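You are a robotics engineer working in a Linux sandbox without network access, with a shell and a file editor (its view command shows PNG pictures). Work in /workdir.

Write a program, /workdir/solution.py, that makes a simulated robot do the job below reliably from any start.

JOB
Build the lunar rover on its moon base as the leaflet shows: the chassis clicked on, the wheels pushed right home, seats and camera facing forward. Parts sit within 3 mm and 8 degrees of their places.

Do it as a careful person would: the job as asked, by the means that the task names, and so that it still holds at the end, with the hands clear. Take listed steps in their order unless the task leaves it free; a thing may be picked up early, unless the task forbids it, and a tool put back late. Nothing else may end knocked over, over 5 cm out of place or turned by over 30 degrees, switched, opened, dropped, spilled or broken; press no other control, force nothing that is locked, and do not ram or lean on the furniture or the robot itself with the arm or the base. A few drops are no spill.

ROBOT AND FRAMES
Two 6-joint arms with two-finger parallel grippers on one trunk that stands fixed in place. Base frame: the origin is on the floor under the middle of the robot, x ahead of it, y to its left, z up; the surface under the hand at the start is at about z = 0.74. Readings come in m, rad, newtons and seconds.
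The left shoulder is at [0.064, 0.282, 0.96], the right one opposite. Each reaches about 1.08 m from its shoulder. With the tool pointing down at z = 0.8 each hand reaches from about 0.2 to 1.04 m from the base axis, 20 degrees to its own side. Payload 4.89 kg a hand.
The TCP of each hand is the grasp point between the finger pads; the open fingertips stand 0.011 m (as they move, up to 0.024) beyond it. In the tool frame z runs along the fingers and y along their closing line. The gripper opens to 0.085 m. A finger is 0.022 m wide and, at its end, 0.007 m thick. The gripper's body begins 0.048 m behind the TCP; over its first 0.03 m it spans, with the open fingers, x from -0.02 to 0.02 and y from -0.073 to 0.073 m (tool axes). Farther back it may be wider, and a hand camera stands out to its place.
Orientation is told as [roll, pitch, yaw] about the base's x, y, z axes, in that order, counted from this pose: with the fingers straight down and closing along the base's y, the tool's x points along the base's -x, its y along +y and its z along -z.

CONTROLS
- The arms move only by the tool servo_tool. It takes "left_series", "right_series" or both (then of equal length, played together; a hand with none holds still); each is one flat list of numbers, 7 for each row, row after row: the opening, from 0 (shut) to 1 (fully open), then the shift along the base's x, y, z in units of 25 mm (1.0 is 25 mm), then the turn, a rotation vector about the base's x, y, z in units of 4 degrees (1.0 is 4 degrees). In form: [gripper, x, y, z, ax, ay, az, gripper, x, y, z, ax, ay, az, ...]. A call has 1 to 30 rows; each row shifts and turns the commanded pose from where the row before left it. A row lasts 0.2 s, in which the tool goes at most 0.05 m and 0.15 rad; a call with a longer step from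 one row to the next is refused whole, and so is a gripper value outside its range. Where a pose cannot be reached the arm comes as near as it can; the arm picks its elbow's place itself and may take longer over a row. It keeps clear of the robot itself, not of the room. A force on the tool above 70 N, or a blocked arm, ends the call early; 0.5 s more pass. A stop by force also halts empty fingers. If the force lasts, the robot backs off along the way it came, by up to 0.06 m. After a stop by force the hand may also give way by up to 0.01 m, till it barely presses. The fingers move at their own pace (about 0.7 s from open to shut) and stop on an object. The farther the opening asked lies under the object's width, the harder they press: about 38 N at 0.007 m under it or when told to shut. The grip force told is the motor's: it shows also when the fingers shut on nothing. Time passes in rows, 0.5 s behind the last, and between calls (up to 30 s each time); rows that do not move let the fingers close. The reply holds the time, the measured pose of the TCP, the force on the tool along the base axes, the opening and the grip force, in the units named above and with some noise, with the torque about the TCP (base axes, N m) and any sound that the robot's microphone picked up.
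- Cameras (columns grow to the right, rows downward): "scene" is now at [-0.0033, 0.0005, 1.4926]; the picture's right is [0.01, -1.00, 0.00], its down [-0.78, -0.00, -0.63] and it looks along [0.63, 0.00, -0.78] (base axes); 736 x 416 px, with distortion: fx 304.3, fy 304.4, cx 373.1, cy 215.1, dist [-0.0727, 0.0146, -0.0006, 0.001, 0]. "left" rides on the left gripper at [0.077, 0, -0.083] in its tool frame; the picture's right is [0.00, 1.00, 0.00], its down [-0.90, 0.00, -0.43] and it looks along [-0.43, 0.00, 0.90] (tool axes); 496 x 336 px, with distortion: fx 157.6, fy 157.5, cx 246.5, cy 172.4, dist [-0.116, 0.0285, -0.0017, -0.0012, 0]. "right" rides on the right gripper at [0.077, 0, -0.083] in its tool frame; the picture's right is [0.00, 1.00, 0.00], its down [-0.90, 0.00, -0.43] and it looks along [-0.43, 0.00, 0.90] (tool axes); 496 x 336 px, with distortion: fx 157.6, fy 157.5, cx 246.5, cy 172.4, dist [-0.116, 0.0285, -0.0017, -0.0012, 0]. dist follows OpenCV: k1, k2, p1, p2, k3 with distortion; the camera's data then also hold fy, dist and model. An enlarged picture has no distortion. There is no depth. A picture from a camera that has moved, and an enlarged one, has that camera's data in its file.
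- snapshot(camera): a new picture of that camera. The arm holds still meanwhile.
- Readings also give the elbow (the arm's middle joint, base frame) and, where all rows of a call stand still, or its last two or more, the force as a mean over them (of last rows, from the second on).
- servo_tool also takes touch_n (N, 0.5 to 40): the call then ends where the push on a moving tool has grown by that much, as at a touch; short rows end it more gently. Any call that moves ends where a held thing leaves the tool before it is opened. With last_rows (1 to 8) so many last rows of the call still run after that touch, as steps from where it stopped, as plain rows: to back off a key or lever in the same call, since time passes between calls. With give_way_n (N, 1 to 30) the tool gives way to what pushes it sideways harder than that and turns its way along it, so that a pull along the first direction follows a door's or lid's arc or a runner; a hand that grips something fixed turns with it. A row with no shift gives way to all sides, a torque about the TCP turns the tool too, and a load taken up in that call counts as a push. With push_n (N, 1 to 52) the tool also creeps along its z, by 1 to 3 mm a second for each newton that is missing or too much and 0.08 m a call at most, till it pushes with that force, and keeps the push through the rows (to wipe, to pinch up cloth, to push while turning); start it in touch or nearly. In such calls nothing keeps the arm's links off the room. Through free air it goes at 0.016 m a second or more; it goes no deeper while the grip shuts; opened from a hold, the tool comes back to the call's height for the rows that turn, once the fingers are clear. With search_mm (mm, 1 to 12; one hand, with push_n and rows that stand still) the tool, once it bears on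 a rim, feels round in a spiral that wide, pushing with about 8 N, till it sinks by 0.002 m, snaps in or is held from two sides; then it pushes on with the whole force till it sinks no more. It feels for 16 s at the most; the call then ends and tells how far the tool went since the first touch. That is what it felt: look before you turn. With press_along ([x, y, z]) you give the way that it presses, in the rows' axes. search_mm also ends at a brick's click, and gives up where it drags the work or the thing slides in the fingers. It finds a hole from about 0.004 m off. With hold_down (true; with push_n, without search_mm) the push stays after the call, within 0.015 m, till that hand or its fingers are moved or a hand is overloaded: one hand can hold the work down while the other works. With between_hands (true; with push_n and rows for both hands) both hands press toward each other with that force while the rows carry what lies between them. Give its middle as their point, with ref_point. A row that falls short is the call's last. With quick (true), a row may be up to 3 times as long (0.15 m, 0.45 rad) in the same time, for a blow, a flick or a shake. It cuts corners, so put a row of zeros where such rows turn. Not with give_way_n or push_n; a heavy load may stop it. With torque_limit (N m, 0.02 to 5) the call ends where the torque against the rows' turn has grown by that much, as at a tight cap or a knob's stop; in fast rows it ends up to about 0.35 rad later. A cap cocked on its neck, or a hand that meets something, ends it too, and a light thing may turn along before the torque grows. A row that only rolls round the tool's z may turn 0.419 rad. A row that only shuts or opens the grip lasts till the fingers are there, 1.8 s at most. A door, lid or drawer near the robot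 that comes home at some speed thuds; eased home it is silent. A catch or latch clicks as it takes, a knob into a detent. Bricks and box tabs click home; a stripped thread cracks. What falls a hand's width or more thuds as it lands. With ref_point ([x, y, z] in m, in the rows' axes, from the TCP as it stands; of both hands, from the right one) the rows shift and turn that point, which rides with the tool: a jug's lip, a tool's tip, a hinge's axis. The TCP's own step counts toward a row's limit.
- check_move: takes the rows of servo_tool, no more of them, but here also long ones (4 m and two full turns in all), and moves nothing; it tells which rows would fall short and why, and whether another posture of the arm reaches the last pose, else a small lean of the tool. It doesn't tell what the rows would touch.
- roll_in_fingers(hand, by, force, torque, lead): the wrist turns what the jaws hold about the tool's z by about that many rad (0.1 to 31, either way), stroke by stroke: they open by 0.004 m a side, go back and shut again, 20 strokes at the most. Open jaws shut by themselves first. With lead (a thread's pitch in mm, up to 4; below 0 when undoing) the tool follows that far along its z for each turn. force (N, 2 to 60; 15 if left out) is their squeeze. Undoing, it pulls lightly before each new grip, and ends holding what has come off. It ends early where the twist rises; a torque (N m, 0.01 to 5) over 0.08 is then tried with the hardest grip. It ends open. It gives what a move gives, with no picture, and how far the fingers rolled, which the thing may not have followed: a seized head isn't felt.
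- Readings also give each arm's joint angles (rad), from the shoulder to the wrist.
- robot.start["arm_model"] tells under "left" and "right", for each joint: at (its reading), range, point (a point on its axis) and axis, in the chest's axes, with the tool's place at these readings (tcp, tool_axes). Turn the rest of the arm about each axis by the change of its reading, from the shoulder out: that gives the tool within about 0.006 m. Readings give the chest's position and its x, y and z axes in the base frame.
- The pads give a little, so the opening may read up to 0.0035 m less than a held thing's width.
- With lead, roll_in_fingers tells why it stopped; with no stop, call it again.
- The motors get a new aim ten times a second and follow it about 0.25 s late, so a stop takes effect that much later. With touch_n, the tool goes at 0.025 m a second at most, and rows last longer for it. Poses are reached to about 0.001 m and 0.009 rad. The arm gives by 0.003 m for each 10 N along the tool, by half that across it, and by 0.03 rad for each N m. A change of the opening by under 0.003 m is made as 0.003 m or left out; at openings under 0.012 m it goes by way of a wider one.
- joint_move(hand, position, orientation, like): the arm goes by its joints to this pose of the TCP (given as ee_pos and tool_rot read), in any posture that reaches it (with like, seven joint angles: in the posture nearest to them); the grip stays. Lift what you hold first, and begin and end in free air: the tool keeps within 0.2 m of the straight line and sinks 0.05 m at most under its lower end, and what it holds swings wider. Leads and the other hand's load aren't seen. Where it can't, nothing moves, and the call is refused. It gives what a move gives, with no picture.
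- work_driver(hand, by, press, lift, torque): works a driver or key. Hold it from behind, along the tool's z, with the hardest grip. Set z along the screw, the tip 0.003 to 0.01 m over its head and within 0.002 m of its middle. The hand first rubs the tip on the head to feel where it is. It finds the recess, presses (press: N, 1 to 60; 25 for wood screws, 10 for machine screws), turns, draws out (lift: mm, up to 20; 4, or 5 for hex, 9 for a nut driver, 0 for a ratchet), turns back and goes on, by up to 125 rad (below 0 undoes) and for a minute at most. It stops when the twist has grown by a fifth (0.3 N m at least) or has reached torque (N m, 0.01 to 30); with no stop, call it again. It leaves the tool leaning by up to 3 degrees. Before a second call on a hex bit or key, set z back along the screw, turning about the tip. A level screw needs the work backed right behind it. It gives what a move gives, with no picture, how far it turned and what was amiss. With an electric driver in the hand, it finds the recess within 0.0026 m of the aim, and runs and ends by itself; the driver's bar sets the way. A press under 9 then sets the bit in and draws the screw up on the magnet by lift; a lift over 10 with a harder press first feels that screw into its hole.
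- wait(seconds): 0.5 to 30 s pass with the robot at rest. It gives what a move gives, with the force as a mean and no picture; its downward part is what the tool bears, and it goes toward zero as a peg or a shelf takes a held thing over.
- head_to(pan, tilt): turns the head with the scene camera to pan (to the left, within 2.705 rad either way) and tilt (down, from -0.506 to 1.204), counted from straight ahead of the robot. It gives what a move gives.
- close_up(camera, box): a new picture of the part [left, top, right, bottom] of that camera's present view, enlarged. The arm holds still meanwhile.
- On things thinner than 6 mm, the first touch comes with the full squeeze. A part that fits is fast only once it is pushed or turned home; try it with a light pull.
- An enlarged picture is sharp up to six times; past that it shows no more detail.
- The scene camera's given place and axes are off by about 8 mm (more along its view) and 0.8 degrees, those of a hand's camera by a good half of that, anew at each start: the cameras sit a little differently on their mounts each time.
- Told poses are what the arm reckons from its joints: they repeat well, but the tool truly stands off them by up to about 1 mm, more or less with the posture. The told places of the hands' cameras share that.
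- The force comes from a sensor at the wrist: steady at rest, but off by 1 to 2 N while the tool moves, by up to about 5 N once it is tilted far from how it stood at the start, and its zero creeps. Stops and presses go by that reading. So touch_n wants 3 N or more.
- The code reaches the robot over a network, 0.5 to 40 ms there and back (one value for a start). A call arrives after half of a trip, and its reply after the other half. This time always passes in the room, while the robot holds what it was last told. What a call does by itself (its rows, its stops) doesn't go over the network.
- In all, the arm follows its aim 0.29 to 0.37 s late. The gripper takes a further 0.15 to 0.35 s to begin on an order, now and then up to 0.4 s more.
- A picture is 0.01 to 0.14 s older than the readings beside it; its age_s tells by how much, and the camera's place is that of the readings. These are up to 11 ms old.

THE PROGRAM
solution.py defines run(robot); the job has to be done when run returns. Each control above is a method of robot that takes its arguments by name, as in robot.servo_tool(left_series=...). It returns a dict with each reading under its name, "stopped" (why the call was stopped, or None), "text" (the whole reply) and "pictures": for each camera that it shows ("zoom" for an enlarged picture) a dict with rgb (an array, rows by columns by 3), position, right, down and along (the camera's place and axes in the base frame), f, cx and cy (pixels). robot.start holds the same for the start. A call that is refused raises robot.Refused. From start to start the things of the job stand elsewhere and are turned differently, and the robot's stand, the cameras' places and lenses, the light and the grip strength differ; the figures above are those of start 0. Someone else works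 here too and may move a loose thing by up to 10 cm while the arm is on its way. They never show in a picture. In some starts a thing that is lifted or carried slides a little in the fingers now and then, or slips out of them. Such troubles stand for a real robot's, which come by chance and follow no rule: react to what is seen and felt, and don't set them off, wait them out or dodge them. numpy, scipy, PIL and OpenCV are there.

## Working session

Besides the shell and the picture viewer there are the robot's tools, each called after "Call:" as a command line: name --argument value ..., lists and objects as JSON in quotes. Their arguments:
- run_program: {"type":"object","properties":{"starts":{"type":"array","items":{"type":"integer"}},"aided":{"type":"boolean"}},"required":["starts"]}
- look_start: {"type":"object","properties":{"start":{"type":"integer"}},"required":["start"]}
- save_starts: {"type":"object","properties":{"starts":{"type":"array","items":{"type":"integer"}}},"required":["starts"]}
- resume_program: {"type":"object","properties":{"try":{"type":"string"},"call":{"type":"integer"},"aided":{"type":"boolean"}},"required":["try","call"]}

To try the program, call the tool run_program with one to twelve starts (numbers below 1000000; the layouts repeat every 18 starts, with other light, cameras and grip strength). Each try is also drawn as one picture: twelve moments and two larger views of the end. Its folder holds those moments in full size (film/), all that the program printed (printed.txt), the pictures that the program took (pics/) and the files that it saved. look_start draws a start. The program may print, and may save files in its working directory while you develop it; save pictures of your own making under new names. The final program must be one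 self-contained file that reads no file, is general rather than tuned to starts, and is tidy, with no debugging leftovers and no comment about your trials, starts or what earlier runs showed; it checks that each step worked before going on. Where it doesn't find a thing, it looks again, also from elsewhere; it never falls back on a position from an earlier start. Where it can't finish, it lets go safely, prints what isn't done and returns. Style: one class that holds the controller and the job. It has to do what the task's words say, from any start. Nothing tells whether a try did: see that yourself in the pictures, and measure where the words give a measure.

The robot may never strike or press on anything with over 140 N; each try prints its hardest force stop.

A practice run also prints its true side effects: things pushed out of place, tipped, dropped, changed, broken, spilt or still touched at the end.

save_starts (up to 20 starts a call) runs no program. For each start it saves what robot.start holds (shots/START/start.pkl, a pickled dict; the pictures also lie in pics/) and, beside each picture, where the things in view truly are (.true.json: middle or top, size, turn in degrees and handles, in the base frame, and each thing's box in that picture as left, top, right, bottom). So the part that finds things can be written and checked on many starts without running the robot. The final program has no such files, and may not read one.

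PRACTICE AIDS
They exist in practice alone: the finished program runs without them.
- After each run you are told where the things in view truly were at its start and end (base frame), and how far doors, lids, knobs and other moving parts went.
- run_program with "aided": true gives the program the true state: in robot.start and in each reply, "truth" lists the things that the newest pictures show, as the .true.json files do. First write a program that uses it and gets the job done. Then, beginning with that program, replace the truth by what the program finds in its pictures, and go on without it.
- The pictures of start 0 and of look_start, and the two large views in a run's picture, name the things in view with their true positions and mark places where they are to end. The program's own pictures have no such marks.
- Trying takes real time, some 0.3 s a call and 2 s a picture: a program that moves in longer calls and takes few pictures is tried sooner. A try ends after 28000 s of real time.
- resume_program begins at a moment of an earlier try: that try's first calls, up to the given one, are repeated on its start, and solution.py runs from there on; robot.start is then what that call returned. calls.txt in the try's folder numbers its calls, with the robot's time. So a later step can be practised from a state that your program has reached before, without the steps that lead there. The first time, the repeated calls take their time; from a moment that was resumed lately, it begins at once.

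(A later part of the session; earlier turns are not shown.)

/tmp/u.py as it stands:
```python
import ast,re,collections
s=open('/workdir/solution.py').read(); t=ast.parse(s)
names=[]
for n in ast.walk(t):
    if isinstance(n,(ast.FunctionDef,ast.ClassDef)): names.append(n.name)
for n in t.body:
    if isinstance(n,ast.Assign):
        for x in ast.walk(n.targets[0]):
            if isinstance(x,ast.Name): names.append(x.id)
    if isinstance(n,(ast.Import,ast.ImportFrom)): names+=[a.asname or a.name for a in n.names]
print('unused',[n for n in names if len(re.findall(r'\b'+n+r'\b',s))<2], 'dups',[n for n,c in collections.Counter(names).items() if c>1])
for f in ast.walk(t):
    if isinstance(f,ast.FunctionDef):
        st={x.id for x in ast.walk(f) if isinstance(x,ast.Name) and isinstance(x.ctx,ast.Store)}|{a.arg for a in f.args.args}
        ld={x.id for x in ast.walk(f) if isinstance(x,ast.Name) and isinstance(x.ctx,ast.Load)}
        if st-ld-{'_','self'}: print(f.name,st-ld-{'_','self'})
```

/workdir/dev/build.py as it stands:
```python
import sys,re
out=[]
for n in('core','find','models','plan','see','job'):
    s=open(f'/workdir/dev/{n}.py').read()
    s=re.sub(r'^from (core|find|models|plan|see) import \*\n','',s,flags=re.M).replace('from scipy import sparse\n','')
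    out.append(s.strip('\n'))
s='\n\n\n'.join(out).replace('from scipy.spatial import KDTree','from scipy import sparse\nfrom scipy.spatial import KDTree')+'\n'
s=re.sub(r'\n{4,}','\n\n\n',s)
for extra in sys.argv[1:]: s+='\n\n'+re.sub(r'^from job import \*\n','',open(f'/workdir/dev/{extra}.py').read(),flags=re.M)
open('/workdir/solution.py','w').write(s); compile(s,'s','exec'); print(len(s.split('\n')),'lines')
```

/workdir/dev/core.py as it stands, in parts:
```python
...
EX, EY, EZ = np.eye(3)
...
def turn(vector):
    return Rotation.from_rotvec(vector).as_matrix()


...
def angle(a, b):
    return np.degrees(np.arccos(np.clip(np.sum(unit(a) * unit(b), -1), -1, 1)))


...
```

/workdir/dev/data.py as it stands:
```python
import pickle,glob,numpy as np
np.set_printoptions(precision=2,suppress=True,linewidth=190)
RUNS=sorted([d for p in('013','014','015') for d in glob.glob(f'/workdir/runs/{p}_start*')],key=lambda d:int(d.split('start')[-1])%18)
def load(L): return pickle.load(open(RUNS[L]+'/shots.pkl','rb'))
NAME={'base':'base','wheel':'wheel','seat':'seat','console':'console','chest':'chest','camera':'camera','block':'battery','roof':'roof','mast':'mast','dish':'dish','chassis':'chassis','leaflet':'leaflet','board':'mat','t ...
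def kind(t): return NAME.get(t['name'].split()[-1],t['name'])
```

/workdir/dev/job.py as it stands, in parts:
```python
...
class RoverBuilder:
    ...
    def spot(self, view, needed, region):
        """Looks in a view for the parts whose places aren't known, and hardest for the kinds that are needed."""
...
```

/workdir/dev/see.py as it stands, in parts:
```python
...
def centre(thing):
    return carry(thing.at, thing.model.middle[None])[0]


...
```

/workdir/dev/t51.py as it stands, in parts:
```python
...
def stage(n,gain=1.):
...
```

```bash
cd /workdir/dev; export PYTHONPATH=.:$PYTHONPATH
cat > t63.py <<'E'
"""head sighting of the chassis on all first scenes"""
from t51 import *
out=[]
for n in sorted(n[:-4] for n in os.listdir('/tmp/sc2') if n.endswith('pkl'))[int(sys.argv[1])::2]:
    me,v,tr=stage(n); me.parts=me.parts[:1]; t0=time.time(); me.spot(v,[],me.bench); p=me.parts[0]
    t=next(t for t in tr if kind(t)=='chassis')
    if p.at is None: print(n,'MISSING'); continue
    d=np.linalg.norm(centre(p)-t['centre'])*1e3; T=angle(p.at[:3,2],EZ); y=angle(p.at[:3,0],turn([0,0,np.radians(t['yaw'])])[:,0]); out.append((d,T,y,time.time()-t0))
    if d>12 or T>8 or y>5: print(n,round(d),round(T),round(y),flush=True)
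print(len(out),np.median(out,0),np.max(out,0))
E
(OMP_NUM_THREADS=1 timeout 560 python t63.py 0 > /tmp/a.txt 2>&1 & OMP_NUM_THREADS=1 timeout 560 python t63.py 1 > /tmp/b.txt 2>&1; wait); cat /tmp/a.txt /tmp/b.txt
```

```text
036_start2026 14 1 1
50 [2.602 0.542 0.31  3.83 ] [14.04   1.034  0.985 11.394]
026_start118 13 1 1
027_start136 12 1 1
L10 13 1 1
49 [2.225 0.421 0.363 3.844] [12.892  1.027  0.96   5.945]
```

```bash
cd /workdir/dev; python build.py debug
```

```text
1928 lines
```

Call:
run_program --starts '[6013,6015,6021,6023,6026,6028]'

```text
start 6013: the program ran to its end; ended at 948 s after 520 calls; force stops 0; side effects: none; picture: runs/041_start6013/film.png
truly, at the start (base frame, m): moon base middle [0.672, -0.072, 0.772], turned 170.0 degrees; rover wheel middle [0.55, -0.307, 0.772], turned -90.0 degrees; rover wheel middle [0.61, -0.307, 0.772], turned -90.0 degrees; rover wheel middle [0.55, -0.407, 0.772], turned -90.0 degrees; rover wheel middle [0.61, -0.407, 0.772], turned -90.0 degrees; rover seat middle [0.593, 0.236, 0.767], turned -10.0 degrees; rover seat middle [0.515, 0.285, 0.767], turned 31.0 degrees; control console middle [0.649, 0.136, 0.763], turned -4.0 degrees; sample chest middle [0.594, 0.291, 0.758], turned 121.0 degrees; rover camera middle [0.634, 0.088, 0.767], turned 106.0 degrees; battery block middle [0.58, 0.073, 0.763], turned -119.0 degrees; solar roof middle [0.691, -0.342, 0.755], turned 14.0 degrees; aerial mast middle [0.581, -0.211, 0.784], turned -143.0 degrees; aerial dish middle [0.822, -0.398, 0.763], turned 111.0 degrees; rover chassis middle [0.788, 0.205, 0.76], turned -10.0 degrees; rover board middle [0.665, -0.108, 0.748], turned -90.0 degrees
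truly, at the end (base frame, m): moon base middle [0.672, -0.072, 0.772], turned 170.0 degrees; rover wheel middle [0.728, -0.126, 0.793], turned -10.0 degrees; rover wheel middle [0.742, -0.041, 0.793], turned -10.0 degrees; rover wheel middle [0.602, -0.104, 0.793], turned -10.0 degrees; rover wheel middle [0.616, -0.019, 0.793], turned -10.0 degrees; rover seat middle [0.666, -0.056, 0.819], turned 171.0 degrees; rover seat middle [0.661, -0.086, 0.819], turned 170.0 degrees; control console middle [0.694, -0.076, 0.815], turned 170.0 degrees; sample chest middle [0.727, -0.082, 0.81], turned 170.0 degrees; rover camera middle [0.763, -0.088, 0.819], turned 170.0 degrees; battery block middle [0.621, -0.064, 0.815], turned 171.0 degrees; solar roof middle [0.621, -0.064, 0.829], turned -10.0 degrees; aerial mast middle [0.585, -0.058, 0.836], turned -156.0 degrees; aerial dish middle [0.585, -0.058, 0.877], turned 146.0 degrees; rover chassis middle [0.672, -0.072, 0.8], turned 170.0 degrees
The rover is built.

start 6015: the program ran to its end; ended at 1093 s after 590 calls; force stops 0; side effects: none; picture: runs/041_start6015/film.png
truly, at the start (base frame, m): moon base middle [0.669, 0.058, 0.772], turned -101.0 degrees; rover wheel middle [0.495, -0.154, 0.772], turned -90.0 degrees; rover wheel middle [0.555, -0.153, 0.772], turned -90.0 degrees; rover wheel middle [0.496, -0.254, 0.772], turned -90.0 degrees; rover wheel middle [0.556, -0.253, 0.772], turned -90.0 degrees; rover seat middle [0.63, 0.482, 0.752], turned -176.0 degrees; rover seat middle [0.463, 0.482, 0.752], turned -55.0 degrees; control console middle [0.576, 0.456, 0.76], turned -144.0 degrees; sample chest middle [0.532, 0.328, 0.758], turned -132.0 degrees; rover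 camera middle [0.546, 0.242, 0.767], turned -84.0 degrees; battery block middle [0.492, -0.056, 0.763], turned -107.0 degrees; solar roof middle [0.568, -0.326, 0.755], turned -106.0 degrees; aerial mast middle [0.728, -0.227, 0.784], turned -90.0 degrees; aerial dish middle [0.675, -0.353, 0.763], turned -169.0 degrees; rover chassis middle [0.667, 0.316, 0.76], turned -87.0 degrees; rover board middle [0.609, 0.046, 0.748], turned -90.0 degrees
truly, at the end (base frame, m): moon base middle [0.668, 0.058, 0.772], turned -101.0 degrees; rover wheel middle [0.723, 0.113, 0.793], turned -101.0 degrees; rover wheel middle [0.638, 0.129, 0.793], turned -101.0 degrees; rover wheel middle [0.699, -0.013, 0.793], turned -101.0 degrees; rover wheel middle [0.614, 0.003, 0.793], turned -101.0 degrees; rover seat middle [0.652, 0.052, 0.819], turned -101.0 degrees; rover seat middle [0.681, 0.047, 0.819], turned -101.0 degrees; control console middle [0.673, 0.08, 0.815], turned -101.0 degrees; sample chest middle [0.679, 0.113, 0.81], turned -101.0 degrees; rover camera middle [0.685, 0.149, 0.819], turned -101.0 degrees; battery block middle [0.659, 0.007, 0.815], turned -101.0 degrees; solar roof middle [0.659, 0.007, 0.829], turned -101.0 degrees; aerial mast middle [0.652, -0.028, 0.836], turned -23.0 degrees; aerial dish middle [0.652, -0.028, 0.877], turned -150.0 degrees; rover chassis middle [0.668, 0.058, 0.8], turned -101.0 degrees
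Setback: the chassis isn't where it was
The rover is built.

start 6021: the program ran to its end; ended at 1085 s after 591 calls; force stops 0; side effects: none; picture: runs/041_start6021/film.png
truly, at the start (base frame, m): moon base middle [0.693, -0.028, 0.772], turned -89.0 degrees; rover wheel middle [0.497, -0.298, 0.772], turned -90.0 degrees; rover wheel middle [0.557, -0.298, 0.772], turned -90.0 degrees; rover wheel middle [0.497, -0.398, 0.772], turned -90.0 degrees; rover wheel middle [0.557, -0.398, 0.772], turned -90.0 degrees; rover seat middle [0.643, 0.276, 0.767], turned 74.0 degrees; rover seat middle [0.466, 0.316, 0.759], turned -108.0 degrees; control console middle [0.548, 0.228, 0.763], turned 42.0 degrees; sample chest middle [0.468, 0.235, 0.758], turned -29.0 degrees; rover camera middle [0.516, 0.118, 0.767], turned 12.0 degrees; battery block middle [0.516, 0.023, 0.763], turned 137.0 degrees; solar roof middle [0.646, -0.241, 0.755], turned -177.0 degrees; aerial mast middle [0.822, -0.384, 0.748], turned 92.0 degrees; aerial dish middle [0.691, -0.497, 0.763], turned -115.0 degrees; rover chassis middle [0.706, 0.187, 0.76], turned -179.0 degrees; rover board middle [0.612, -0.1, 0.748], turned -90.0 degrees
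truly, at the end (base frame, m): moon base middle [0.693, -0.028, 0.772], turned -89.0 degrees; rover wheel middle [0.735, 0.037, 0.793], turned -88.0 degrees; rover wheel middle [0.648, 0.035, 0.793], turned -88.0 degrees; rover wheel middle [0.738, -0.09, 0.793], turned -88.0 degrees; rover wheel middle [0.652, -0.093, 0.793], turned -88.0 degrees; rover seat middle [0.679, -0.037, 0.819], turned -89.0 degrees; rover seat middle [0.708, -0.036, 0.819], turned -89.0 degrees; control console middle [0.692, -0.005, 0.815], turned -89.0 degrees; sample chest middle [0.691, 0.027, 0.81], turned -89.0 degrees; rover camera middle [0.69, 0.065, 0.819], turned -88.0 degrees; battery block middle [0.695, -0.079, 0.815], turned 92.0 degrees; solar roof middle [0.695, -0.079, 0.829], turned -88.0 degrees; aerial mast middle [0.696, -0.115, 0.836], turned 107.0 degrees; aerial dish middle [0.696, -0.115, 0.877], turned -82.0 degrees; rover chassis middle [0.693, -0.028, 0.8], turned -88.0 degrees
Setback: the camera isn't where it was
The rover is built.

start 6023: the program ran to its end; ended at 995 s after 534 calls; force stops 0; side effects: none; picture: runs/041_start6023/film.png
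truly, at the start (base frame, m): moon base middle [0.732, -0.05, 0.772], turned -90.0 degrees; rover wheel middle [0.597, -0.249, 0.772], turned -90.0 degrees; rover wheel middle [0.657, -0.249, 0.772], turned -90.0 degrees; rover wheel middle [0.597, -0.349, 0.772], turned -90.0 degrees; rover wheel middle [0.657, -0.349, 0.772], turned -90.0 degrees; rover seat middle [0.643, 0.294, 0.767], turned 175.0 degrees; rover seat middle [0.583, 0.293, 0.767], turned -62.0 degrees; control console middle [0.583, 0.383, 0.751], turned 83.0 degrees; sample chest middle [0.611, 0.237, 0.758], turned 45.0 degrees; rover camera middle [0.662, 0.143, 0.767], turned 15.0 degrees; battery block middle [0.857, 0.044, 0.763], turned -28.0 degrees; solar roof middle [0.541, -0.24, 0.752], turned -170.0 degrees; aerial mast middle [0.751, -0.415, 0.784], turned -5.0 degrees; aerial dish middle [0.599, -0.439, 0.763], turned -135.0 degrees; rover chassis middle [0.772, 0.22, 0.76], turned -87.0 degrees; rover board middle [0.712, -0.05, 0.748], turned -90.0 degrees
truly, at the end (base frame, m): moon base middle [0.731, -0.05, 0.772], turned -90.0 degrees; rover wheel middle [0.775, 0.014, 0.793], turned -90.0 degrees; rover wheel middle [0.688, 0.014, 0.793], turned -90.0 degrees; rover wheel middle [0.774, -0.114, 0.793], turned -90.0 degrees; rover wheel middle [0.688, -0.114, 0.793], turned -90.0 degrees; rover seat middle [0.716, -0.059, 0.819], turned -90.0 degrees; rover seat middle [0.745, -0.059, 0.819], turned -90.0 degrees; control console middle [0.731, -0.028, 0.815], turned -90.0 degrees; sample chest middle [0.731, 0.005, 0.81], turned -90.0 degrees; rover camera middle [0.732, 0.043, 0.819], turned -90.0 degrees; battery block middle [0.731, -0.102, 0.815], turned -90.0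 degrees; solar roof middle [0.731, -0.102, 0.829], turned 90.0 degrees; aerial mast middle [0.731, -0.138, 0.836], turned 98.0 degrees; aerial dish middle [0.73, -0.139, 0.877], turned -106.0 degrees; rover chassis middle [0.731, -0.05, 0.8], turned -90.0 degrees
The rover is built.

start 6026: the program ran to its end; ended at 956 s after 524 calls; force stops 0; side effects: none; picture: runs/041_start6026/film.png
truly, at the start (base frame, m): moon base middle [0.582, 0.0, 0.772], turned -90.0 degrees; rover wheel middle [0.447, -0.199, 0.772], turned -90.0 degrees; rover wheel middle [0.507, -0.199, 0.772], turned -90.0 degrees; rover wheel middle [0.447, -0.299, 0.772], turned -90.0 degrees; rover wheel middle [0.507, -0.299, 0.772], turned -90.0 degrees; rover seat middle [0.505, 0.415, 0.764], turned -146.0 degrees; rover seat middle [0.476, 0.362, 0.767], turned -2.0 degrees; control console middle [0.48, 0.283, 0.763], turned -21.0 degrees; sample chest middle [0.453, 0.416, 0.755], turned 149.0 degrees; rover camera middle [0.539, 0.152, 0.767], turned -4.0 degrees; battery block middle [0.472, 0.156, 0.763], turned 85.0 degrees; solar roof middle [0.395, 0.047, 0.753], turned -33.0 degrees; aerial mast middle [0.593, -0.288, 0.784], turned -180.0 degrees; aerial dish middle [0.541, -0.412, 0.757], turned 131.0 degrees; rover chassis middle [0.632, 0.303, 0.76], turned 67.0 degrees; rover board middle [0.562, 0.0, 0.748], turned -90.0 degrees
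truly, at the end (base frame, m): moon base middle [0.581, 0.0, 0.772], turned -90.0 degrees; rover wheel middle [0.625, 0.063, 0.793], turned -91.0 degrees; rover wheel middle [0.539, 0.064, 0.793], turned -91.0 degrees; rover wheel middle [0.624, -0.065, 0.793], turned -91.0 degrees; rover wheel middle [0.537, -0.064, 0.793], turned -91.0 degrees; rover seat middle [0.595, -0.01, 0.819], turned -91.0 degrees; rover seat middle [0.566, -0.009, 0.819], turned -91.0 degrees; control console middle [0.582, 0.022, 0.815], turned -90.0 degrees; sample chest middle [0.582, 0.055, 0.81], turned 90.0 degrees; rover camera middle [0.582, 0.092, 0.819], turned -90.0 degrees; battery block middle [0.58, -0.052, 0.815], turned 90.0 degrees; solar roof middle [0.58, -0.052, 0.829], turned -90.0 degrees; aerial mast middle [0.58, -0.089, 0.836], turned -94.0 degrees; aerial dish middle [0.58, -0.088, 0.877], turned -120.0 degrees; rover chassis middle [0.581, 0.0, 0.8], turned -91.0 degrees
The rover is built.

start 6028: the program ran to its end; ended at 1000 s after 539 calls; force stops 0; side effects: none; picture: runs/041_start6028/film.png
truly, at the start (base frame, m): moon base middle [0.633, 0.034, 0.772], turned -90.0 degrees; rover wheel middle [0.498, -0.165, 0.772], turned -90.0 degrees; rover wheel middle [0.558, -0.165, 0.772], turned -90.0 degrees; rover wheel middle [0.499, -0.265, 0.772], turned -90.0 degrees; rover wheel middle [0.559, -0.265, 0.772], turned -90.0 degrees; rover seat middle [0.567, 0.384, 0.767], turned -82.0 degrees; rover seat middle [0.506, 0.449, 0.759], turned -107.0 degrees; control console middle [0.566, 0.451, 0.751], turned -91.0 degrees; sample chest middle [0.488, 0.327, 0.758], turned -56.0 degrees; rover camera middle [0.555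, 0.206, 0.767], turned -128.0 degrees; battery block middle [0.439, 0.131, 0.76], turned -46.0 degrees; solar roof middle [0.535, -0.337, 0.755], turned -179.0 degrees; aerial mast middle [0.472, -0.34, 0.784], turned 6.0 degrees; aerial dish middle [0.618, -0.24, 0.763], turned 146.0 degrees; rover chassis middle [0.672, 0.304, 0.76], turned -87.0 degrees; rover board middle [0.613, 0.034, 0.748], turned -90.0 degrees
truly, at the end (base frame, m): moon base middle [0.633, 0.034, 0.772], turned -90.0 degrees; rover wheel middle [0.676, 0.098, 0.793], turned -90.0 degrees; rover wheel middle [0.589, 0.098, 0.793], turned -90.0 degrees; rover wheel middle [0.676, -0.03, 0.793], turned -90.0 degrees; rover wheel middle [0.589, -0.03, 0.793], turned -90.0 degrees; rover seat middle [0.618, 0.024, 0.819], turned -90.0 degrees; rover seat middle [0.647, 0.024, 0.819], turned -90.0 degrees; control console middle [0.632, 0.056, 0.815], turned -90.0 degrees; sample chest middle [0.632, 0.088, 0.81], turned -90.0 degrees; rover camera middle [0.632, 0.126, 0.819], turned -90.0 degrees; battery block middle [0.633, -0.019, 0.815], turned 90.0 degrees; solar roof middle [0.633, -0.019, 0.829], turned -89.0 degrees; aerial mast middle [0.633, -0.055, 0.836], turned 107.0 degrees; aerial dish middle [0.632, -0.055, 0.877], turned 162.0 degrees; rover chassis middle [0.633, 0.034, 0.8], turned -90.0 degrees
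The rover is built.
```

```bash
cd /workdir/dev; python sm.py 041 | grep -v "probes 1 #[ 0-9]* > \['heard: snap'\]$" | cut -c1-260
```

```text
== 041_start6013  885 #520 END [] t 947.8 [' 339']
   #233 left seat: probes 1 held d[0.  0.6 2.9] r0.0 sup 0.73/0.85/0.86
   #303 console: probes 1 held d[-0.   0.2  3.1] r-0.0 sup 0.56/0.73/0.83
   #365 camera: probes 1 held d[0.5 0.  1.9] r-0.0 sup 0.51/0.68/0.71
== 041_start6015  956 #590 END [] t 1092.9 [' 362']
   # 40 chassis: probes 0 realign d[0.6 0.  0. ] s0.22 | # 63 SETBACK Setback("the chassis isn't where it was") sup 0.21913463821919674 ['build', 'take']
   #252 left seat: probes 0 #263 plan seat NONE 0.2s | seat side1 ax0 c9.4 tilt 30/60
   #314 right seat: probes 0 #318 plan seat NONE 0.1s | seat side1 ax1 c9.4 tilt 60/30
   #392 chest: probes 2 
   #550 dish: probes 1 rover d[ 0.7 -0.1] yaw-0.09 sup 0.55
== 041_start6021  986 #591 END [] t 1084.5 [' 386']
   #254 right seat: probes 0 #266 plan seat NONE 0.1s
   #368 camera: probes 0 realign d[-1.2  0.4 -0.1] s0.14 | #377 SETBACK Setback("the camera isn't where it was") sup 0.1365013390141074 ['build', 'take']
   #497 mast: probes 0 #502 plan mast NONE 0.3s | #502 plan mast NONE 0.3s | #502 plan mast NONE 0.2s | #502 plan mast NONE 0.0s | #502 plan mast NONE 0.0s
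   #518 mast: probes 1 mast side-1 ax1 c9.7 tilt 35/60
== 041_start6023  924 #534 END [] t 994.6 [' 363']
   #298 console: probes 0 #302 plan console NONE 0.3s | console side1 ax1 c8.1 tilt 30/60
== 041_start6026  881 #524 END [] t 956.4 [' 324']
   #262 right seat: probes 0 #262 plan seat NONE 0.1s | #262 plan seat NONE 0.4s | seat side1 ax0 c7.1 tilt 30/38
== 041_start6028  976 #539 END [] t 1000.4 [' 349']
   #234 left seat: probes 1 locate console n3 m0.76 lead0.01 T91 [56 | locate console n4 m0.77 lead0.02 T91 [56 | locate console n5 m0.78 lead0.03 T91 [56
   #276 right seat: probes 0 #281 plan seat NONE 0.1s
   #325 console: probes 1 console side1 ax1 c5.0 tilt 46/45
   #477 mast: probes 1 held d[-0.2  0.  -0.1] r-0.0 sup 0.36/0.37/0.38
```

```bash
cd /workdir/dev && python build.py && cd /workdir && wc -l solution.py && awk 'length>120' solution.py; python /tmp/u.py; mkdir -p dev/old/v042 && cp solution.py dev/old/v042/ && cp dev/{core,find,models,plan,see,job}.py dev/old/v042/; diff dev/old/v038/solution.py solution.py
```

```text
1852 lines
1851 solution.py
unused ['__init__'] dups ['run', 'MODELS', 'SAME']
671,672c671,673
<     chassis=postures(leanings([EZ])[:1], 5), wheel=postures(meridian(90), 10), mast=postures(meridian(130), 12),
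<     dish=postures(meridian(180), 15), **{k: postures(leanings(FACES), 15) for k in ("seat", "console", "camera")},
---
>     chassis=postures(EZ + np.r_[np.outer((0, -0.3, 0.3, -0.65, 0.65), EY), np.outer((-0.2, 0.2), EX)], 6),
>     wheel=postures(meridian(90), 10), mast=postures(meridian(130), 12), dish=postures(meridian(180), 15),
>     **{k: postures(leanings(FACES), 15) for k in ("seat", "console", "camera")},
1582,1585c1583,1586
<         """Corrects the rover's place by these views."""
<         model = assembly(self.rover(), point)
<         changes = np.concatenate([fit(model, np.eye(4), views, MM * np.array(grains), LEVEL)
<                                   for grains in ([0.5], [1, 0.5], [2.5, 1, 0.5])])
---
>         """Corrects the rover's place by these views, and no more than they call for: its ends may be hidden."""
>         model, across = assembly(self.rover(), point), np.array([[*self.base.at[:3, 1], 0, 0, 0], ANYHOW[5]])
>         trials = [([1, 0.5], across), ([0.5], LEVEL), ([1, 0.5], LEVEL), ([2.5, 1, 0.5], LEVEL)]
>         changes = np.concatenate([fit(model, np.eye(4), views, MM * np.array(grains), ways) for grains, ways in trials])
```

```bash
cd /workdir; grep -n '#' solution.py | head -100; grep -n -i -E 'open\(|debug|trial|start [0-9]|pickle|imwrite|truth' solution.py
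```

```text
27:# ---------------------------------------------------------------- poses
61:# ---------------------------------------------------------------- shapes (given in mm)
242:# ---------------------------------------------------------------- pictures
427:# ---------------------------------------------------------------- searching a picture
429:# For each paint: stretches of tint (log red/green, log blue/green), each with its range of brightness.
608:# ---------------------------------------------------------------- the kit (mm; +x is the rover's rear)
655:MODELS["mast"].plain[:] = False  # Its sheen looks like edges.
676:# The merit at which a part counts as seen from afar; those that a smaller one could be taken for come first.
683:# The patches by which each part may be pinched: the closing axis, and the box between the pads.
697:# The turns that leave each part the same.
725:# ---------------------------------------------------------------- the hand and the arm
797:# ---------------------------------------------------------------- clearances and grasps
1007:# ---------------------------------------------------------------- finding the kit's things
1203:# ---------------------------------------------------------------- the controller and the job
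1237:    # ------------------------------------------------------------ what is known
1280:    # ------------------------------------------------------------ moving
1357:    # ------------------------------------------------------------ looking
1620:    # ------------------------------------------------------------ handling
1749:    # ------------------------------------------------------------ the job
1585:        trials = [([1, 0.5], across), ([0.5], LEVEL), ([1, 0.5], LEVEL), ([2.5, 1, 0.5], LEVEL)]
1586:        changes = np.concatenate([fit(model, np.eye(4), views, MM * np.array(grains), ways) for grains, ways in trials])
```

```bash
cd /workdir/dev; grep -n 'trials' *.py | grep -v '^t[0-9]' | head; sed -i 's/        trials = \[(\[1, 0.5\], across)/        stages = [([1, 0.5], across)/; s/for grains, ways in trials\])/for grains, ways in stages])/' job.py; python build.py; cd ..; grep -n 'stages' solution.py; sed -n 1,430p solution.py
```

```text
job.py:385:        trials = [([1, 0.5], across), ([0.5], LEVEL), ([1, 0.5], LEVEL), ([2.5, 1, 0.5], LEVEL)]
job.py:386:        changes = np.concatenate([fit(model, np.eye(4), views, MM * np.array(grains), ways) for grains, ways in trials])
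1852 lines
1585:        stages = [([1, 0.5], across), ([0.5], LEVEL), ([1, 0.5], LEVEL), ([2.5, 1, 0.5], LEVEL)]
1586:        changes = np.concatenate([fit(model, np.eye(4), views, MM * np.array(grains), ways) for grains, ways in stages])
"""Builds the lunar rover on its moon base.

The kit's parts are known by their shapes and paints. The head's camera finds them, the hands' cameras place them
closely, and each is gripped gently, pushed home by feel and looked at again before the next one is taken.
Poses are 4 x 4 matrices in the robot's base frame, in metres; most functions also take stacks of them.
"""
import collections
import contextlib
import functools
import itertools
from types import SimpleNamespace as Record

import cv2
import numpy as np
from scipy import sparse
from scipy.spatial import KDTree
from scipy.spatial.transform import Rotation

MM = 0.001
TABLE, MAT, WALLS = 0.74, 0.008, 0.76
EX, EY, EZ = np.eye(3)
SIDES = (-1, 1)
ANYHOW = np.eye(6)
LEVEL = ANYHOW[[0, 1, 5]]


# ---------------------------------------------------------------- poses

def unit(v):
    return v / (np.linalg.norm(v, axis=-1, keepdims=True) + 1e-12)


def turn(vector):
    return Rotation.from_rotvec(vector).as_matrix()


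def pose(rot=np.eye(3), at=(0, 0, 0)):
    rot, at = np.asarray(rot, float), np.asarray(at, float)
    out = np.zeros(np.broadcast_shapes(rot.shape[:-2], at.shape[:-1]) + (4, 4))
    out[..., :3, :3], out[..., :3, 3], out[..., 3, 3] = rot, at, 1
    return out


def shift(*at):
    return pose(at=at if len(at) == 3 else at[0])


def inv(p):
    return np.linalg.inv(p)


def carry(p, points):
    """The points, given in the frame of the pose(s) p, in the outer frame."""
    return points @ np.swapaxes(p[..., :3, :3], -1, -2) + p[..., None, :3, 3]


def angle(a, b):
    return np.degrees(np.arccos(np.clip(np.sum(unit(a) * unit(b), -1), -1, 1)))


# ---------------------------------------------------------------- shapes (given in mm)

def box(x, y, z, paint="", bevel=0.0, sharp=True):
    """A block; a single figure reaches to both sides. Only a sharp solid's edges are looked for."""
    span = np.array([(-s, s) if np.isscalar(s) else sorted(s) for s in (x, y, z)]) * MM
    return Record(form="box", span=span, paint=paint, bevel=bevel * MM, sharp=sharp)


def drum(axis, centre, span, radius, paint="", sharp=True):
    """A cylinder or cone along an axis; centre holds its other two coordinates."""
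    foot = np.insert(np.array(centre, float), axis, 0) * MM
    return Record(form="drum", axis=axis, foot=foot, span=np.array(span) * MM,
                  radius=np.resize(radius, 2) * MM, paint=paint, sharp=sharp)


def border(polygon, normal):
    """The printed lines round a polygon on a face with this normal."""
    return [(a, b, normal) for a, b in zip(polygon, np.roll(polygon, -1, 0))]


def frame(x, y, z, normal):
    return border([(-x, -y, z), (x, -y, z), (x, y, z), (-x, y, z)], normal)


def cell(x, y, half_x, half_y, z):
    """The middles of the four borders of a printed cell."""
    return ([((x + side * half_x, y - 1, z), (x + side * half_x, y + 1, z), EZ) for side in SIDES]
            + [((x - 1, y + side * half_y, z), (x + 1, y + side * half_y, z), EZ) for side in SIDES])


def circle(z, radius):
    t = np.linspace(0, 2 * np.pi, round(2 * radius), endpoint=False)
    radius /= np.cos(t[1] / 2)
    return border(np.c_[radius * np.cos(t), radius * np.sin(t), np.full_like(t, z)], EZ if z > 0 else -EZ)


def steps(a, b, gap):
    """The middles of the equal pieces, about gap long, of the way from a to b."""
    count = max(1, round(np.linalg.norm(np.subtract(b, a)) / gap))
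    return a + np.multiply.outer((np.arange(count) + 0.5) / count, np.subtract(b, a))


def flat_grid(half_x, half_y, gap):
    return np.array(list(itertools.product(steps(-half_x, half_x, gap), steps(-half_y, half_y, gap), [0])))


def ring(solid, count):
    """Radial and tangent directions round a drum."""
    u, v = np.roll(np.eye(3), -solid.axis - 1, 0)[:2]
    t = (np.arange(count)[:, None] + 0.5) * 2 * np.pi / count
    return u * np.cos(t) + v * np.sin(t), v * np.cos(t) - u * np.sin(t)


def planes(solid):
    """Outward normals and offsets of the planes that bound a solid."""
    if solid.form == "box":
        return np.r_[-np.eye(3), np.eye(3)], np.r_[-solid.span[:, 0], solid.span[:, 1]]
    along, radial = np.eye(3)[solid.axis], ring(solid, 12)[0]
    side = unit(radial - along * np.diff(solid.radius) / np.diff(solid.span))
    rim = solid.foot + along * solid.span[0] + radial * solid.radius[0]
    return np.r_[side, [-along, along]], np.r_[np.sum(side * rim, 1), -solid.span[0], solid.span[1]]


def corners(solid):
    if solid.form == "box":
        return np.array(list(itertools.product(*solid.span)))
    along, radial = np.eye(3)[solid.axis], ring(solid, 12)[0]
    return np.concatenate([solid.foot + along * h + radial * r for h, r in zip(solid.span, solid.radius)])


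def solid_edges(solid, gap):
    """Rows of: point, tangent, the two faces' normals, rounding radius, side (for a drum's limbs)."""
    if solid.form == "box":
        inner = solid.span + [solid.bevel, -solid.bevel]
        for k, i, j in itertools.product(range(3), (0, 1), (0, 1)):
            a, b = (k + 1) % 3, (k + 2) % 3
            ends = np.zeros((2, 3))
            ends[:, k], ends[:, a], ends[:, b] = inner[k], inner[a, i], inner[b, j]
            for p in steps(*ends, gap):
                yield *p, *np.eye(3)[k], *np.eye(3)[a] * (2 * i - 1), *np.eye(3)[b] * (2 * j - 1), solid.bevel, 0
        return
    along = np.eye(3)[solid.axis]
    slope = (np.diff(solid.radius) / np.diff(solid.span))[0]
    for i in (0, 1):
        for radial, tangent in zip(*ring(solid, max(8, round(2 * np.pi * solid.radius[i] / gap)))):
            p = solid.foot + along * solid.span[i] + radial * solid.radius[i]
            yield *p, *tangent, *along * (2 * i - 1), *unit(radial - along * slope), 0, 0
    if abs(slope) < 0.3:
        for h, side in itertools.product(steps(*solid.span, gap), (-1, 1)):
            yield *(solid.foot + along * h), *along, *np.zeros(6), np.interp(h, solid.span, solid.radius), side


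def solid_skin(solid, gap):
    """Rows of: a point of the surface, its normal."""
    if solid.form == "box":
        for k, i in itertools.product(range(3), (0, 1)):
            grid = [solid.span[a, i:i + 1] if a == k else steps(*solid.span[a], gap) for a in range(3)]
            for p in itertools.product(*grid):
                yield *p, *np.eye(3)[k] * (2 * i - 1)
        return
    along = np.eye(3)[solid.axis]
    slope = (np.diff(solid.radius) / np.diff(solid.span))[0]
    rings = [(h, np.interp(h, solid.span, solid.radius), None) for h in steps(*solid.span, gap / np.hypot(1, slope))]
    rings += [(solid.span[i], r, along * (2 * i - 1)) for i in (0, 1) for r in steps(0, solid.radius[i], gap)]
    for h, r, normal in rings:
        for radial in ring(solid, max(3, round(2 * np.pi * r / gap)))[0]:
            yield *(solid.foot + along * h + radial * r), *(unit(radial - along * slope) if normal is None else normal)


def inside(hulls, points, margin=0.0):
    return np.any([(points @ n.T < d + margin).all(-1) for n, d in hulls], 0)


def shape(solids, lines=(), gap=2.0):
    """A thing's model: its solids, and samples of its edges and its surface.

    lines are printed borders: (start, end, the face's normal).
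    """
    gap *= MM
    hulls = [planes(s) for s in solids]
    edges, owner, skin, paint = [], [], [], []
    for k, solid in enumerate(solids):
        others = [h for h in hulls if h is not hulls[k]] or [(np.zeros((1, 3)), np.full(1, -1.0))]
        rows = np.array(list(solid_edges(solid, gap)))
        corner = rows[:, :3] + (rows[:, 6:9] + rows[:, 9:12]) * rows[:, 12:13]
        first, second = rows[:, 6:9] * 0.3 * MM, rows[:, 9:12] * 0.3 * MM
        a, b, both = (inside(others, corner + d) for d in (first - second, second - first, first + second))
        rows = rows[((rows[:, 13] != 0) | ~((a & b) | ((a | b) & ~both))) & solid.sharp]
        edges += list(rows)
        owner += [k] * len(rows)
        rows = np.array(list(solid_skin(solid, 2 * gap)))
        rows = rows[~inside(others, rows[:, :3] + rows[:, 3:] * 0.3 * MM)]
        skin += list(rows)
        paint += [solid.paint] * len(rows)
    for start, end, normal in lines:
        for p in steps(np.multiply(start, MM), np.multiply(end, MM), gap):
            edges.append((*p, *unit(np.subtract(end, start)), *normal, *normal, 0, 0))
            owner.append(-1)
    edges, skin = np.array(edges), np.array(skin)
    points = np.r_[skin[:, :3], edges[edges[:, 13] == 0, :3]]
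    middle = (points.min(0) + points.max(0)) / 2
    plain = (KDTree(edges[:, :3]).query(skin[:, :3])[0] > 2.5 * MM) & (np.array(paint) != "gold")
    return Record(solids=solids, hulls=hulls, round=all(solid.form == "drum" for solid in solids),
                  point=edges[:, :3], tangent=edges[:, 3:6], face_a=edges[:, 6:9], face_b=edges[:, 9:12],
                  rounding=edges[:, 12], limb=edges[:, 13], owner=np.array(owner),
                  skin=skin[:, :3], skin_normal=skin[:, 3:], skin_paint=np.array(paint), plain=plain, points=points,
                  middle=middle, size=np.linalg.norm(points - middle, axis=1).mean(), grain=0.55 * gap)


def thing(solids, lines=(), gap=2.0, fine_lines=()):
    """A model with a rougher one for searching."""
    return Record(**vars(shape(solids, [*lines, *fine_lines], gap)), rough=shape(solids, lines, 2 * gap))


def shaded(hulls, points, eye, margin, owner=None):
    """Which points have one of the solids, grown by margin, between them and the eye."""
    hidden = np.zeros(points.shape[:-1], bool)
    for k, (normal, offset) in enumerate(hulls):
        here, there = (np.float32(ends) @ np.float32(normal.T) - np.float32(offset + margin) for ends in (points, eye))
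        t = here / (here - there + 1e-12)
        enter = np.where(here > 0, np.where(there > 0, 2, t), 0).max(-1)
        leave = np.where(there > 0, t, 1).min(-1)
        hidden = hidden | (enter < leave) & (True if owner is None else owner != k)
    return hidden


def outline(model, eye):
    """The edge samples as seen from the eye(s) (model's frame): their places, and weights (0: unseen)."""
    eye = eye[..., None, :]
    sight = unit(eye - model.point)
    a, b = np.sum(model.face_a * sight, -1), np.sum(model.face_b * sight, -1)
    middle = unit(model.face_a + model.face_b)
    side = unit(np.cross(model.tangent, sight))
    side *= np.where(model.limb != 0, model.limb, np.sign(np.sum(side * middle, -1)))[..., None]
    contour = a * b <= 0
    points = model.point + model.rounding[:, None] * np.where(contour[..., None], side, middle)
    crease = 0.5 * np.clip((np.minimum(a, b) - 0.08) / 0.15, 0, 1)
    weight = np.where(contour, 1.0, crease) * np.sqrt(1.001 - np.sum(model.tangent * sight, -1) ** 2)
    return points, weight * ~shaded(model.hulls, points, eye, -0.25 * MM, model.owner)


# ---------------------------------------------------------------- pictures

def as_view(picture, mount=np.eye(4)):
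    """An undistorted picture with its camera's pose, as told and as corrected by the mount."""
    u, _, vt = np.linalg.svd(np.array([picture[k] for k in ("right", "down", "along")], float).T)
    told = pose(u @ vt, picture["position"])
    return Record(rgb=picture["rgb"], f=picture["f"], centre=np.array([picture["cx"], picture["cy"]]),
                  told=told, camera=told @ mount, levels={}, screens=[])


def project(view, points):
    q = (points - view.camera[:3, 3]) @ view.camera[:3, :3]
    return q[..., :2] / np.maximum(q[..., 2:], 0.01) * view.f + view.centre, q


def sample(image, uv):
    flat = uv.reshape(-1, 2).astype(np.float32)
    rows = np.resize(flat, (-(-len(flat) // 1024), 1024, 2))
    out = cv2.remap(image, rows, None, cv2.INTER_LINEAR).reshape((-1,) + image.shape[2:])
    return out[:len(flat)].reshape(uv.shape[:-1] + image.shape[2:])


def level(view, point, grain):
    """The view at about this many metres to a pixel at the point, with its gradients' tensor."""
    native = project(view, point)[1][2] / view.f
    scale = 2 ** (max(0, round(2 * np.log2(max(grain / native, 0.1)))) / 2)
    if scale not in view.levels:
        image = cv2.resize(view.rgb, None, fx=1 / scale, fy=1 / scale, interpolation=cv2.INTER_AREA)
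        tensor = np.zeros((*image.shape[:2], 4), np.float32)
        for colour in cv2.split(image):
            smooth = cv2.GaussianBlur(np.float32(colour), (0, 0), 0.9 if scale == 1 else 0.6)
            gx, gy = (cv2.Scharr(smooth, cv2.CV_32F, dx, 1 - dx) / 32 for dx in (1, 0))
            for k, (a, b) in enumerate(((gx, gx), (gx, gy), (gy, gy), (smooth, 1))):
                tensor[..., k] += a * b / 3
        view.levels[scale] = Record(image=image, tensor=tensor, f=view.f / scale,
                                    centre=(view.centre + 0.5) / scale - 0.5, stack=[])
    return Record(**vars(view.levels[scale]), camera=view.camera, screens=view.screens)


def edge_strength(tensor, normal):
    """The gradient across an edge with this normal, and how surely (0 to 1) such an edge is there."""
    nx, ny = normal[..., 0], normal[..., 1]
    across = np.maximum(tensor[..., 0] * nx * nx + 2 * tensor[..., 1] * nx * ny + tensor[..., 2] * ny * ny, 0)
    aligned = across / (tensor[..., 0] + tensor[..., 2] + 1e-3)
    floor = (0.9 + 0.018 * tensor[..., 3]) ** 2
    return np.sqrt(across), across / (across + floor) * aligned ** 4


def in_picture(view, uv):
    return ((uv > 3) & (uv < np.array(view.tensor.shape[1::-1]) - 4)).all(-1)


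def unscreened(view, points):
    """Which of the points no other known thing hides."""
    free = np.ones(points.shape[:-1], bool)
    for model, at in view.screens:
        back = inv(at)
        free &= ~shaded(model.hulls, carry(back, points), carry(back, view.camera[None, :3, 3]), 1.2 * MM)
    return free


def edge_pixels(model, poses, points, view):
    """The edge samples' pixels, their places in the camera's frame, and the edges' normals in the picture."""
    uv, q = project(view, points)
    tangent = model.tangent @ np.swapaxes(poses[:, :3, :3], 1, 2) @ view.camera[:3, :3]
    along = unit(tangent[..., :2] * q[..., 2:] - q[..., :2] * tangent[..., 2:])
    return uv, q, np.stack([-along[..., 1], along[..., 0]], -1)


def match_edges(model, poses, view, reach):
    """For the model at each pose, looks for the picture's edges within reach pixels of its own.

    Gives for each sample: the miss (pixels), how sure it is, the sample's weight, its place, and
    the miss's gradient by that place.
    """
    eye = view.camera[:3, 3]
    points, weight = outline(model, carry(inv(poses), eye[None])[:, 0])
    points = carry(poses, points)
    uv, q, normal = edge_pixels(model, poses, points, view)
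    weight = weight * in_picture(view, uv) * unscreened(view, points)
    seen = weight > 0
    offsets = np.arange(-np.ceil(reach) - 1, np.ceil(reach) + 2)
    miss, sure = np.zeros(weight.shape), np.zeros(weight.shape)
    if seen.any():
        n = normal[seen][:, None]
        slope, strength = edge_strength(sample(view.tensor, uv[seen][:, None] + offsets[:, None] * n), n)
        before, here, after = slope[:, :-2], slope[:, 1:-1], slope[:, 2:]
        peak = (here >= before) & (here > after)
        where = offsets[1:-1] + peak * 0.5 * (after - before) / np.maximum(2 * here - before - after, 1e-6)
        strength = strength[:, 1:-1] * peak
        liking = strength * np.sqrt(here / (here.max(1, keepdims=True) + 1e-6)) * np.exp(-(where / reach) ** 2)
        best = np.arange(len(here)), liking.argmax(1)
        miss[seen], sure[seen] = where[best], strength[best]
    inward = -np.sum(normal * q[..., :2], -1, keepdims=True) / q[..., 2:]
    gradient = np.concatenate([normal, inward], -1) * (view.f / q[..., 2:]) @ view.camera[:3, :3].T
    return Record(miss=miss, sure=sure, weight=weight, points=points, gradient=gradient, uv=uv)


def trust(found, reach):
    return found.weight * found.sure / (1 + (found.miss / (0.35 * reach)) ** 2) ** 2


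def fit(model, poses, views, grains, ways=ANYHOW):
    """Draws each pose onto the edges in the views, from coarse to fine grain (m to a pixel).

    ways holds the moves that it may make, each as a shift and a turn about its middle. Round things don't spin.
    """
    poses = np.array(poses, float).reshape(-1, 4, 4)
    ways = np.array(ways) / np.repeat([1, model.size], 3)
    for grain in grains:
        levels = [level(v, carry(poses, model.middle[None]).mean((0, 1)), grain) for v in views]
        for reach in (5, 3.5, 2.5):
            pivot = carry(poses, model.middle[None])
            found = [match_edges(model, poses, v, reach) for v in levels]
            f = Record(**{k: np.concatenate([getattr(m, k) for m in found], 1) for k in vars(found[0])})
            rows = np.concatenate([f.gradient, np.cross(f.points - pivot, f.gradient)], -1) @ ways.T
            damping, miss = 0.05 * np.mean(f.gradient ** 2) * np.eye(len(ways)), f.miss
            for spread in (2.0, 1.0, 1.0):
                weighted = np.swapaxes(rows * trust(f, reach * spread)[..., None], 1, 2)
                amounts = np.linalg.solve(weighted @ rows + damping, weighted @ miss[..., None])
                f.miss = miss - (rows @ amounts)[..., 0]
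            step, axis = amounts[..., 0] @ ways, poses[:, :3, 2] * model.round
            step[:, 3:] -= axis * np.sum(axis * step[:, 3:], 1, keepdims=True)
            poses = shift(pivot[:, 0] + step[:, :3]) @ pose(turn(step[:, 3:])) @ shift(-pivot[:, 0]) @ poses
    return poses


def support(model, poses, views, grain):
    """For each pose, the share of its visible edges that the views show in their place."""
    poses = np.reshape(poses, (-1, 4, 4))
    hits = total = 0
    for view in views:
        f = match_edges(model, poses, level(view, carry(poses, model.middle[None]).mean((0, 1)), grain), 2.0)
        hits = hits + np.sum(f.weight * np.minimum(1, 1.3 * f.sure) * np.exp(-(f.miss / 1.3) ** 2), 1)
        total = total + f.weight.sum(1)
    return hits / (total + 1)


def mosaic(pictures):
    """One view from overlapping enlargements that one camera took from one place."""
    f = np.median([p["f"] for p in pictures])
    corners = np.array([(np.array([(0, 0), p["rgb"].shape[1::-1]]) - (p["cx"], p["cy"])) * f / p["f"]
                        for p in pictures])
    centre = -corners[:, 0].min(0)
    size = tuple(int(n) for n in corners[:, 1].max(0) + centre)
    total, weights = np.zeros(size[::-1] + (3,), np.float32), np.zeros(size[::-1] + (1,), np.float32)
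    for p in pictures:
        k = f / p["f"]
        warp = np.array([[k, 0, centre[0] - k * p["cx"]], [0, k, centre[1] - k * p["cy"]]])
        ramps = [np.minimum(np.arange(n), np.arange(n)[::-1]) ** 2 for n in p["rgb"].shape[:2]]
        weight = cv2.warpAffine(np.outer(*ramps).astype(np.float32), warp, size)[..., None]
        total += cv2.warpAffine(p["rgb"], warp, size, flags=cv2.INTER_CUBIC, borderMode=cv2.BORDER_REPLICATE) * weight
        weights += weight
    rgb = np.round(total / np.maximum(weights, 1e-6)).astype(np.uint8)
    return dict(pictures[0], rgb=rgb, f=f, cx=centre[0], cy=centre[1])


def calibrate(views, things, grains, doubt):
    """Finds how the views' camera sits on its mount, together with the things' poses.

    things holds (model, pose, ways); doubt is the mount's expected error (3 shifts, 3 turns).
    The views are corrected in place; gives the mount and the poses.
    """
    mount, poses = inv(views[0].told) @ views[0].camera, [at for _, at, _ in things]
    for grain, reach in itertools.product(grains, (5, 3.5, 2.5)):
        count = 6 + 6 * len(things)
        stiff, pull = np.zeros((count, count)), np.zeros(count)
        for view, (k, (model, _, ways)) in itertools.product(views, enumerate(things)):
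            f = match_edges(model, poses[k][None], level(view, poses[k][:3, 3], grain), reach)
            gradient, points, axes = f.gradient[0], f.points[0], view.camera[:3, :3]
            rows = np.zeros((len(points), count))
            rows[:, :6] = -np.c_[gradient @ axes, np.cross(points - view.camera[:3, 3], gradient) @ axes]
            rows[:, 6 * k + 6:6 * k + 12] = np.c_[gradient, np.cross(points - poses[k][:3, 3], gradient)] * ways.sum(0)
            weighted = rows.T * trust(f, 1.5 * reach)[0] / 4
            stiff, pull = stiff + weighted @ rows, pull + weighted @ f.miss[0]
        prior = 1 / np.square(doubt)
        pull[:6] -= prior * np.r_[mount[:3, 3], Rotation.from_matrix(mount[:3, :3]).as_rotvec()]
        step = np.linalg.solve(stiff + np.diag(np.r_[prior, np.full(count - 6, 1e3)]), pull).reshape(-1, 6)
        mount = mount @ pose(turn(step[0, 3:]), step[0, :3])
        poses = [pose(turn(s[3:]) @ at[:3, :3], at[:3, 3] + s[:3]) for s, at in zip(step[1:], poses)]
        for view in views:
            view.camera = view.told @ mount
    return mount, poses


# ---------------------------------------------------------------- searching a picture

# For each paint: stretches of tint (log red/green, log blue/green), each with its range of brightness.
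PAINTS = dict(
```

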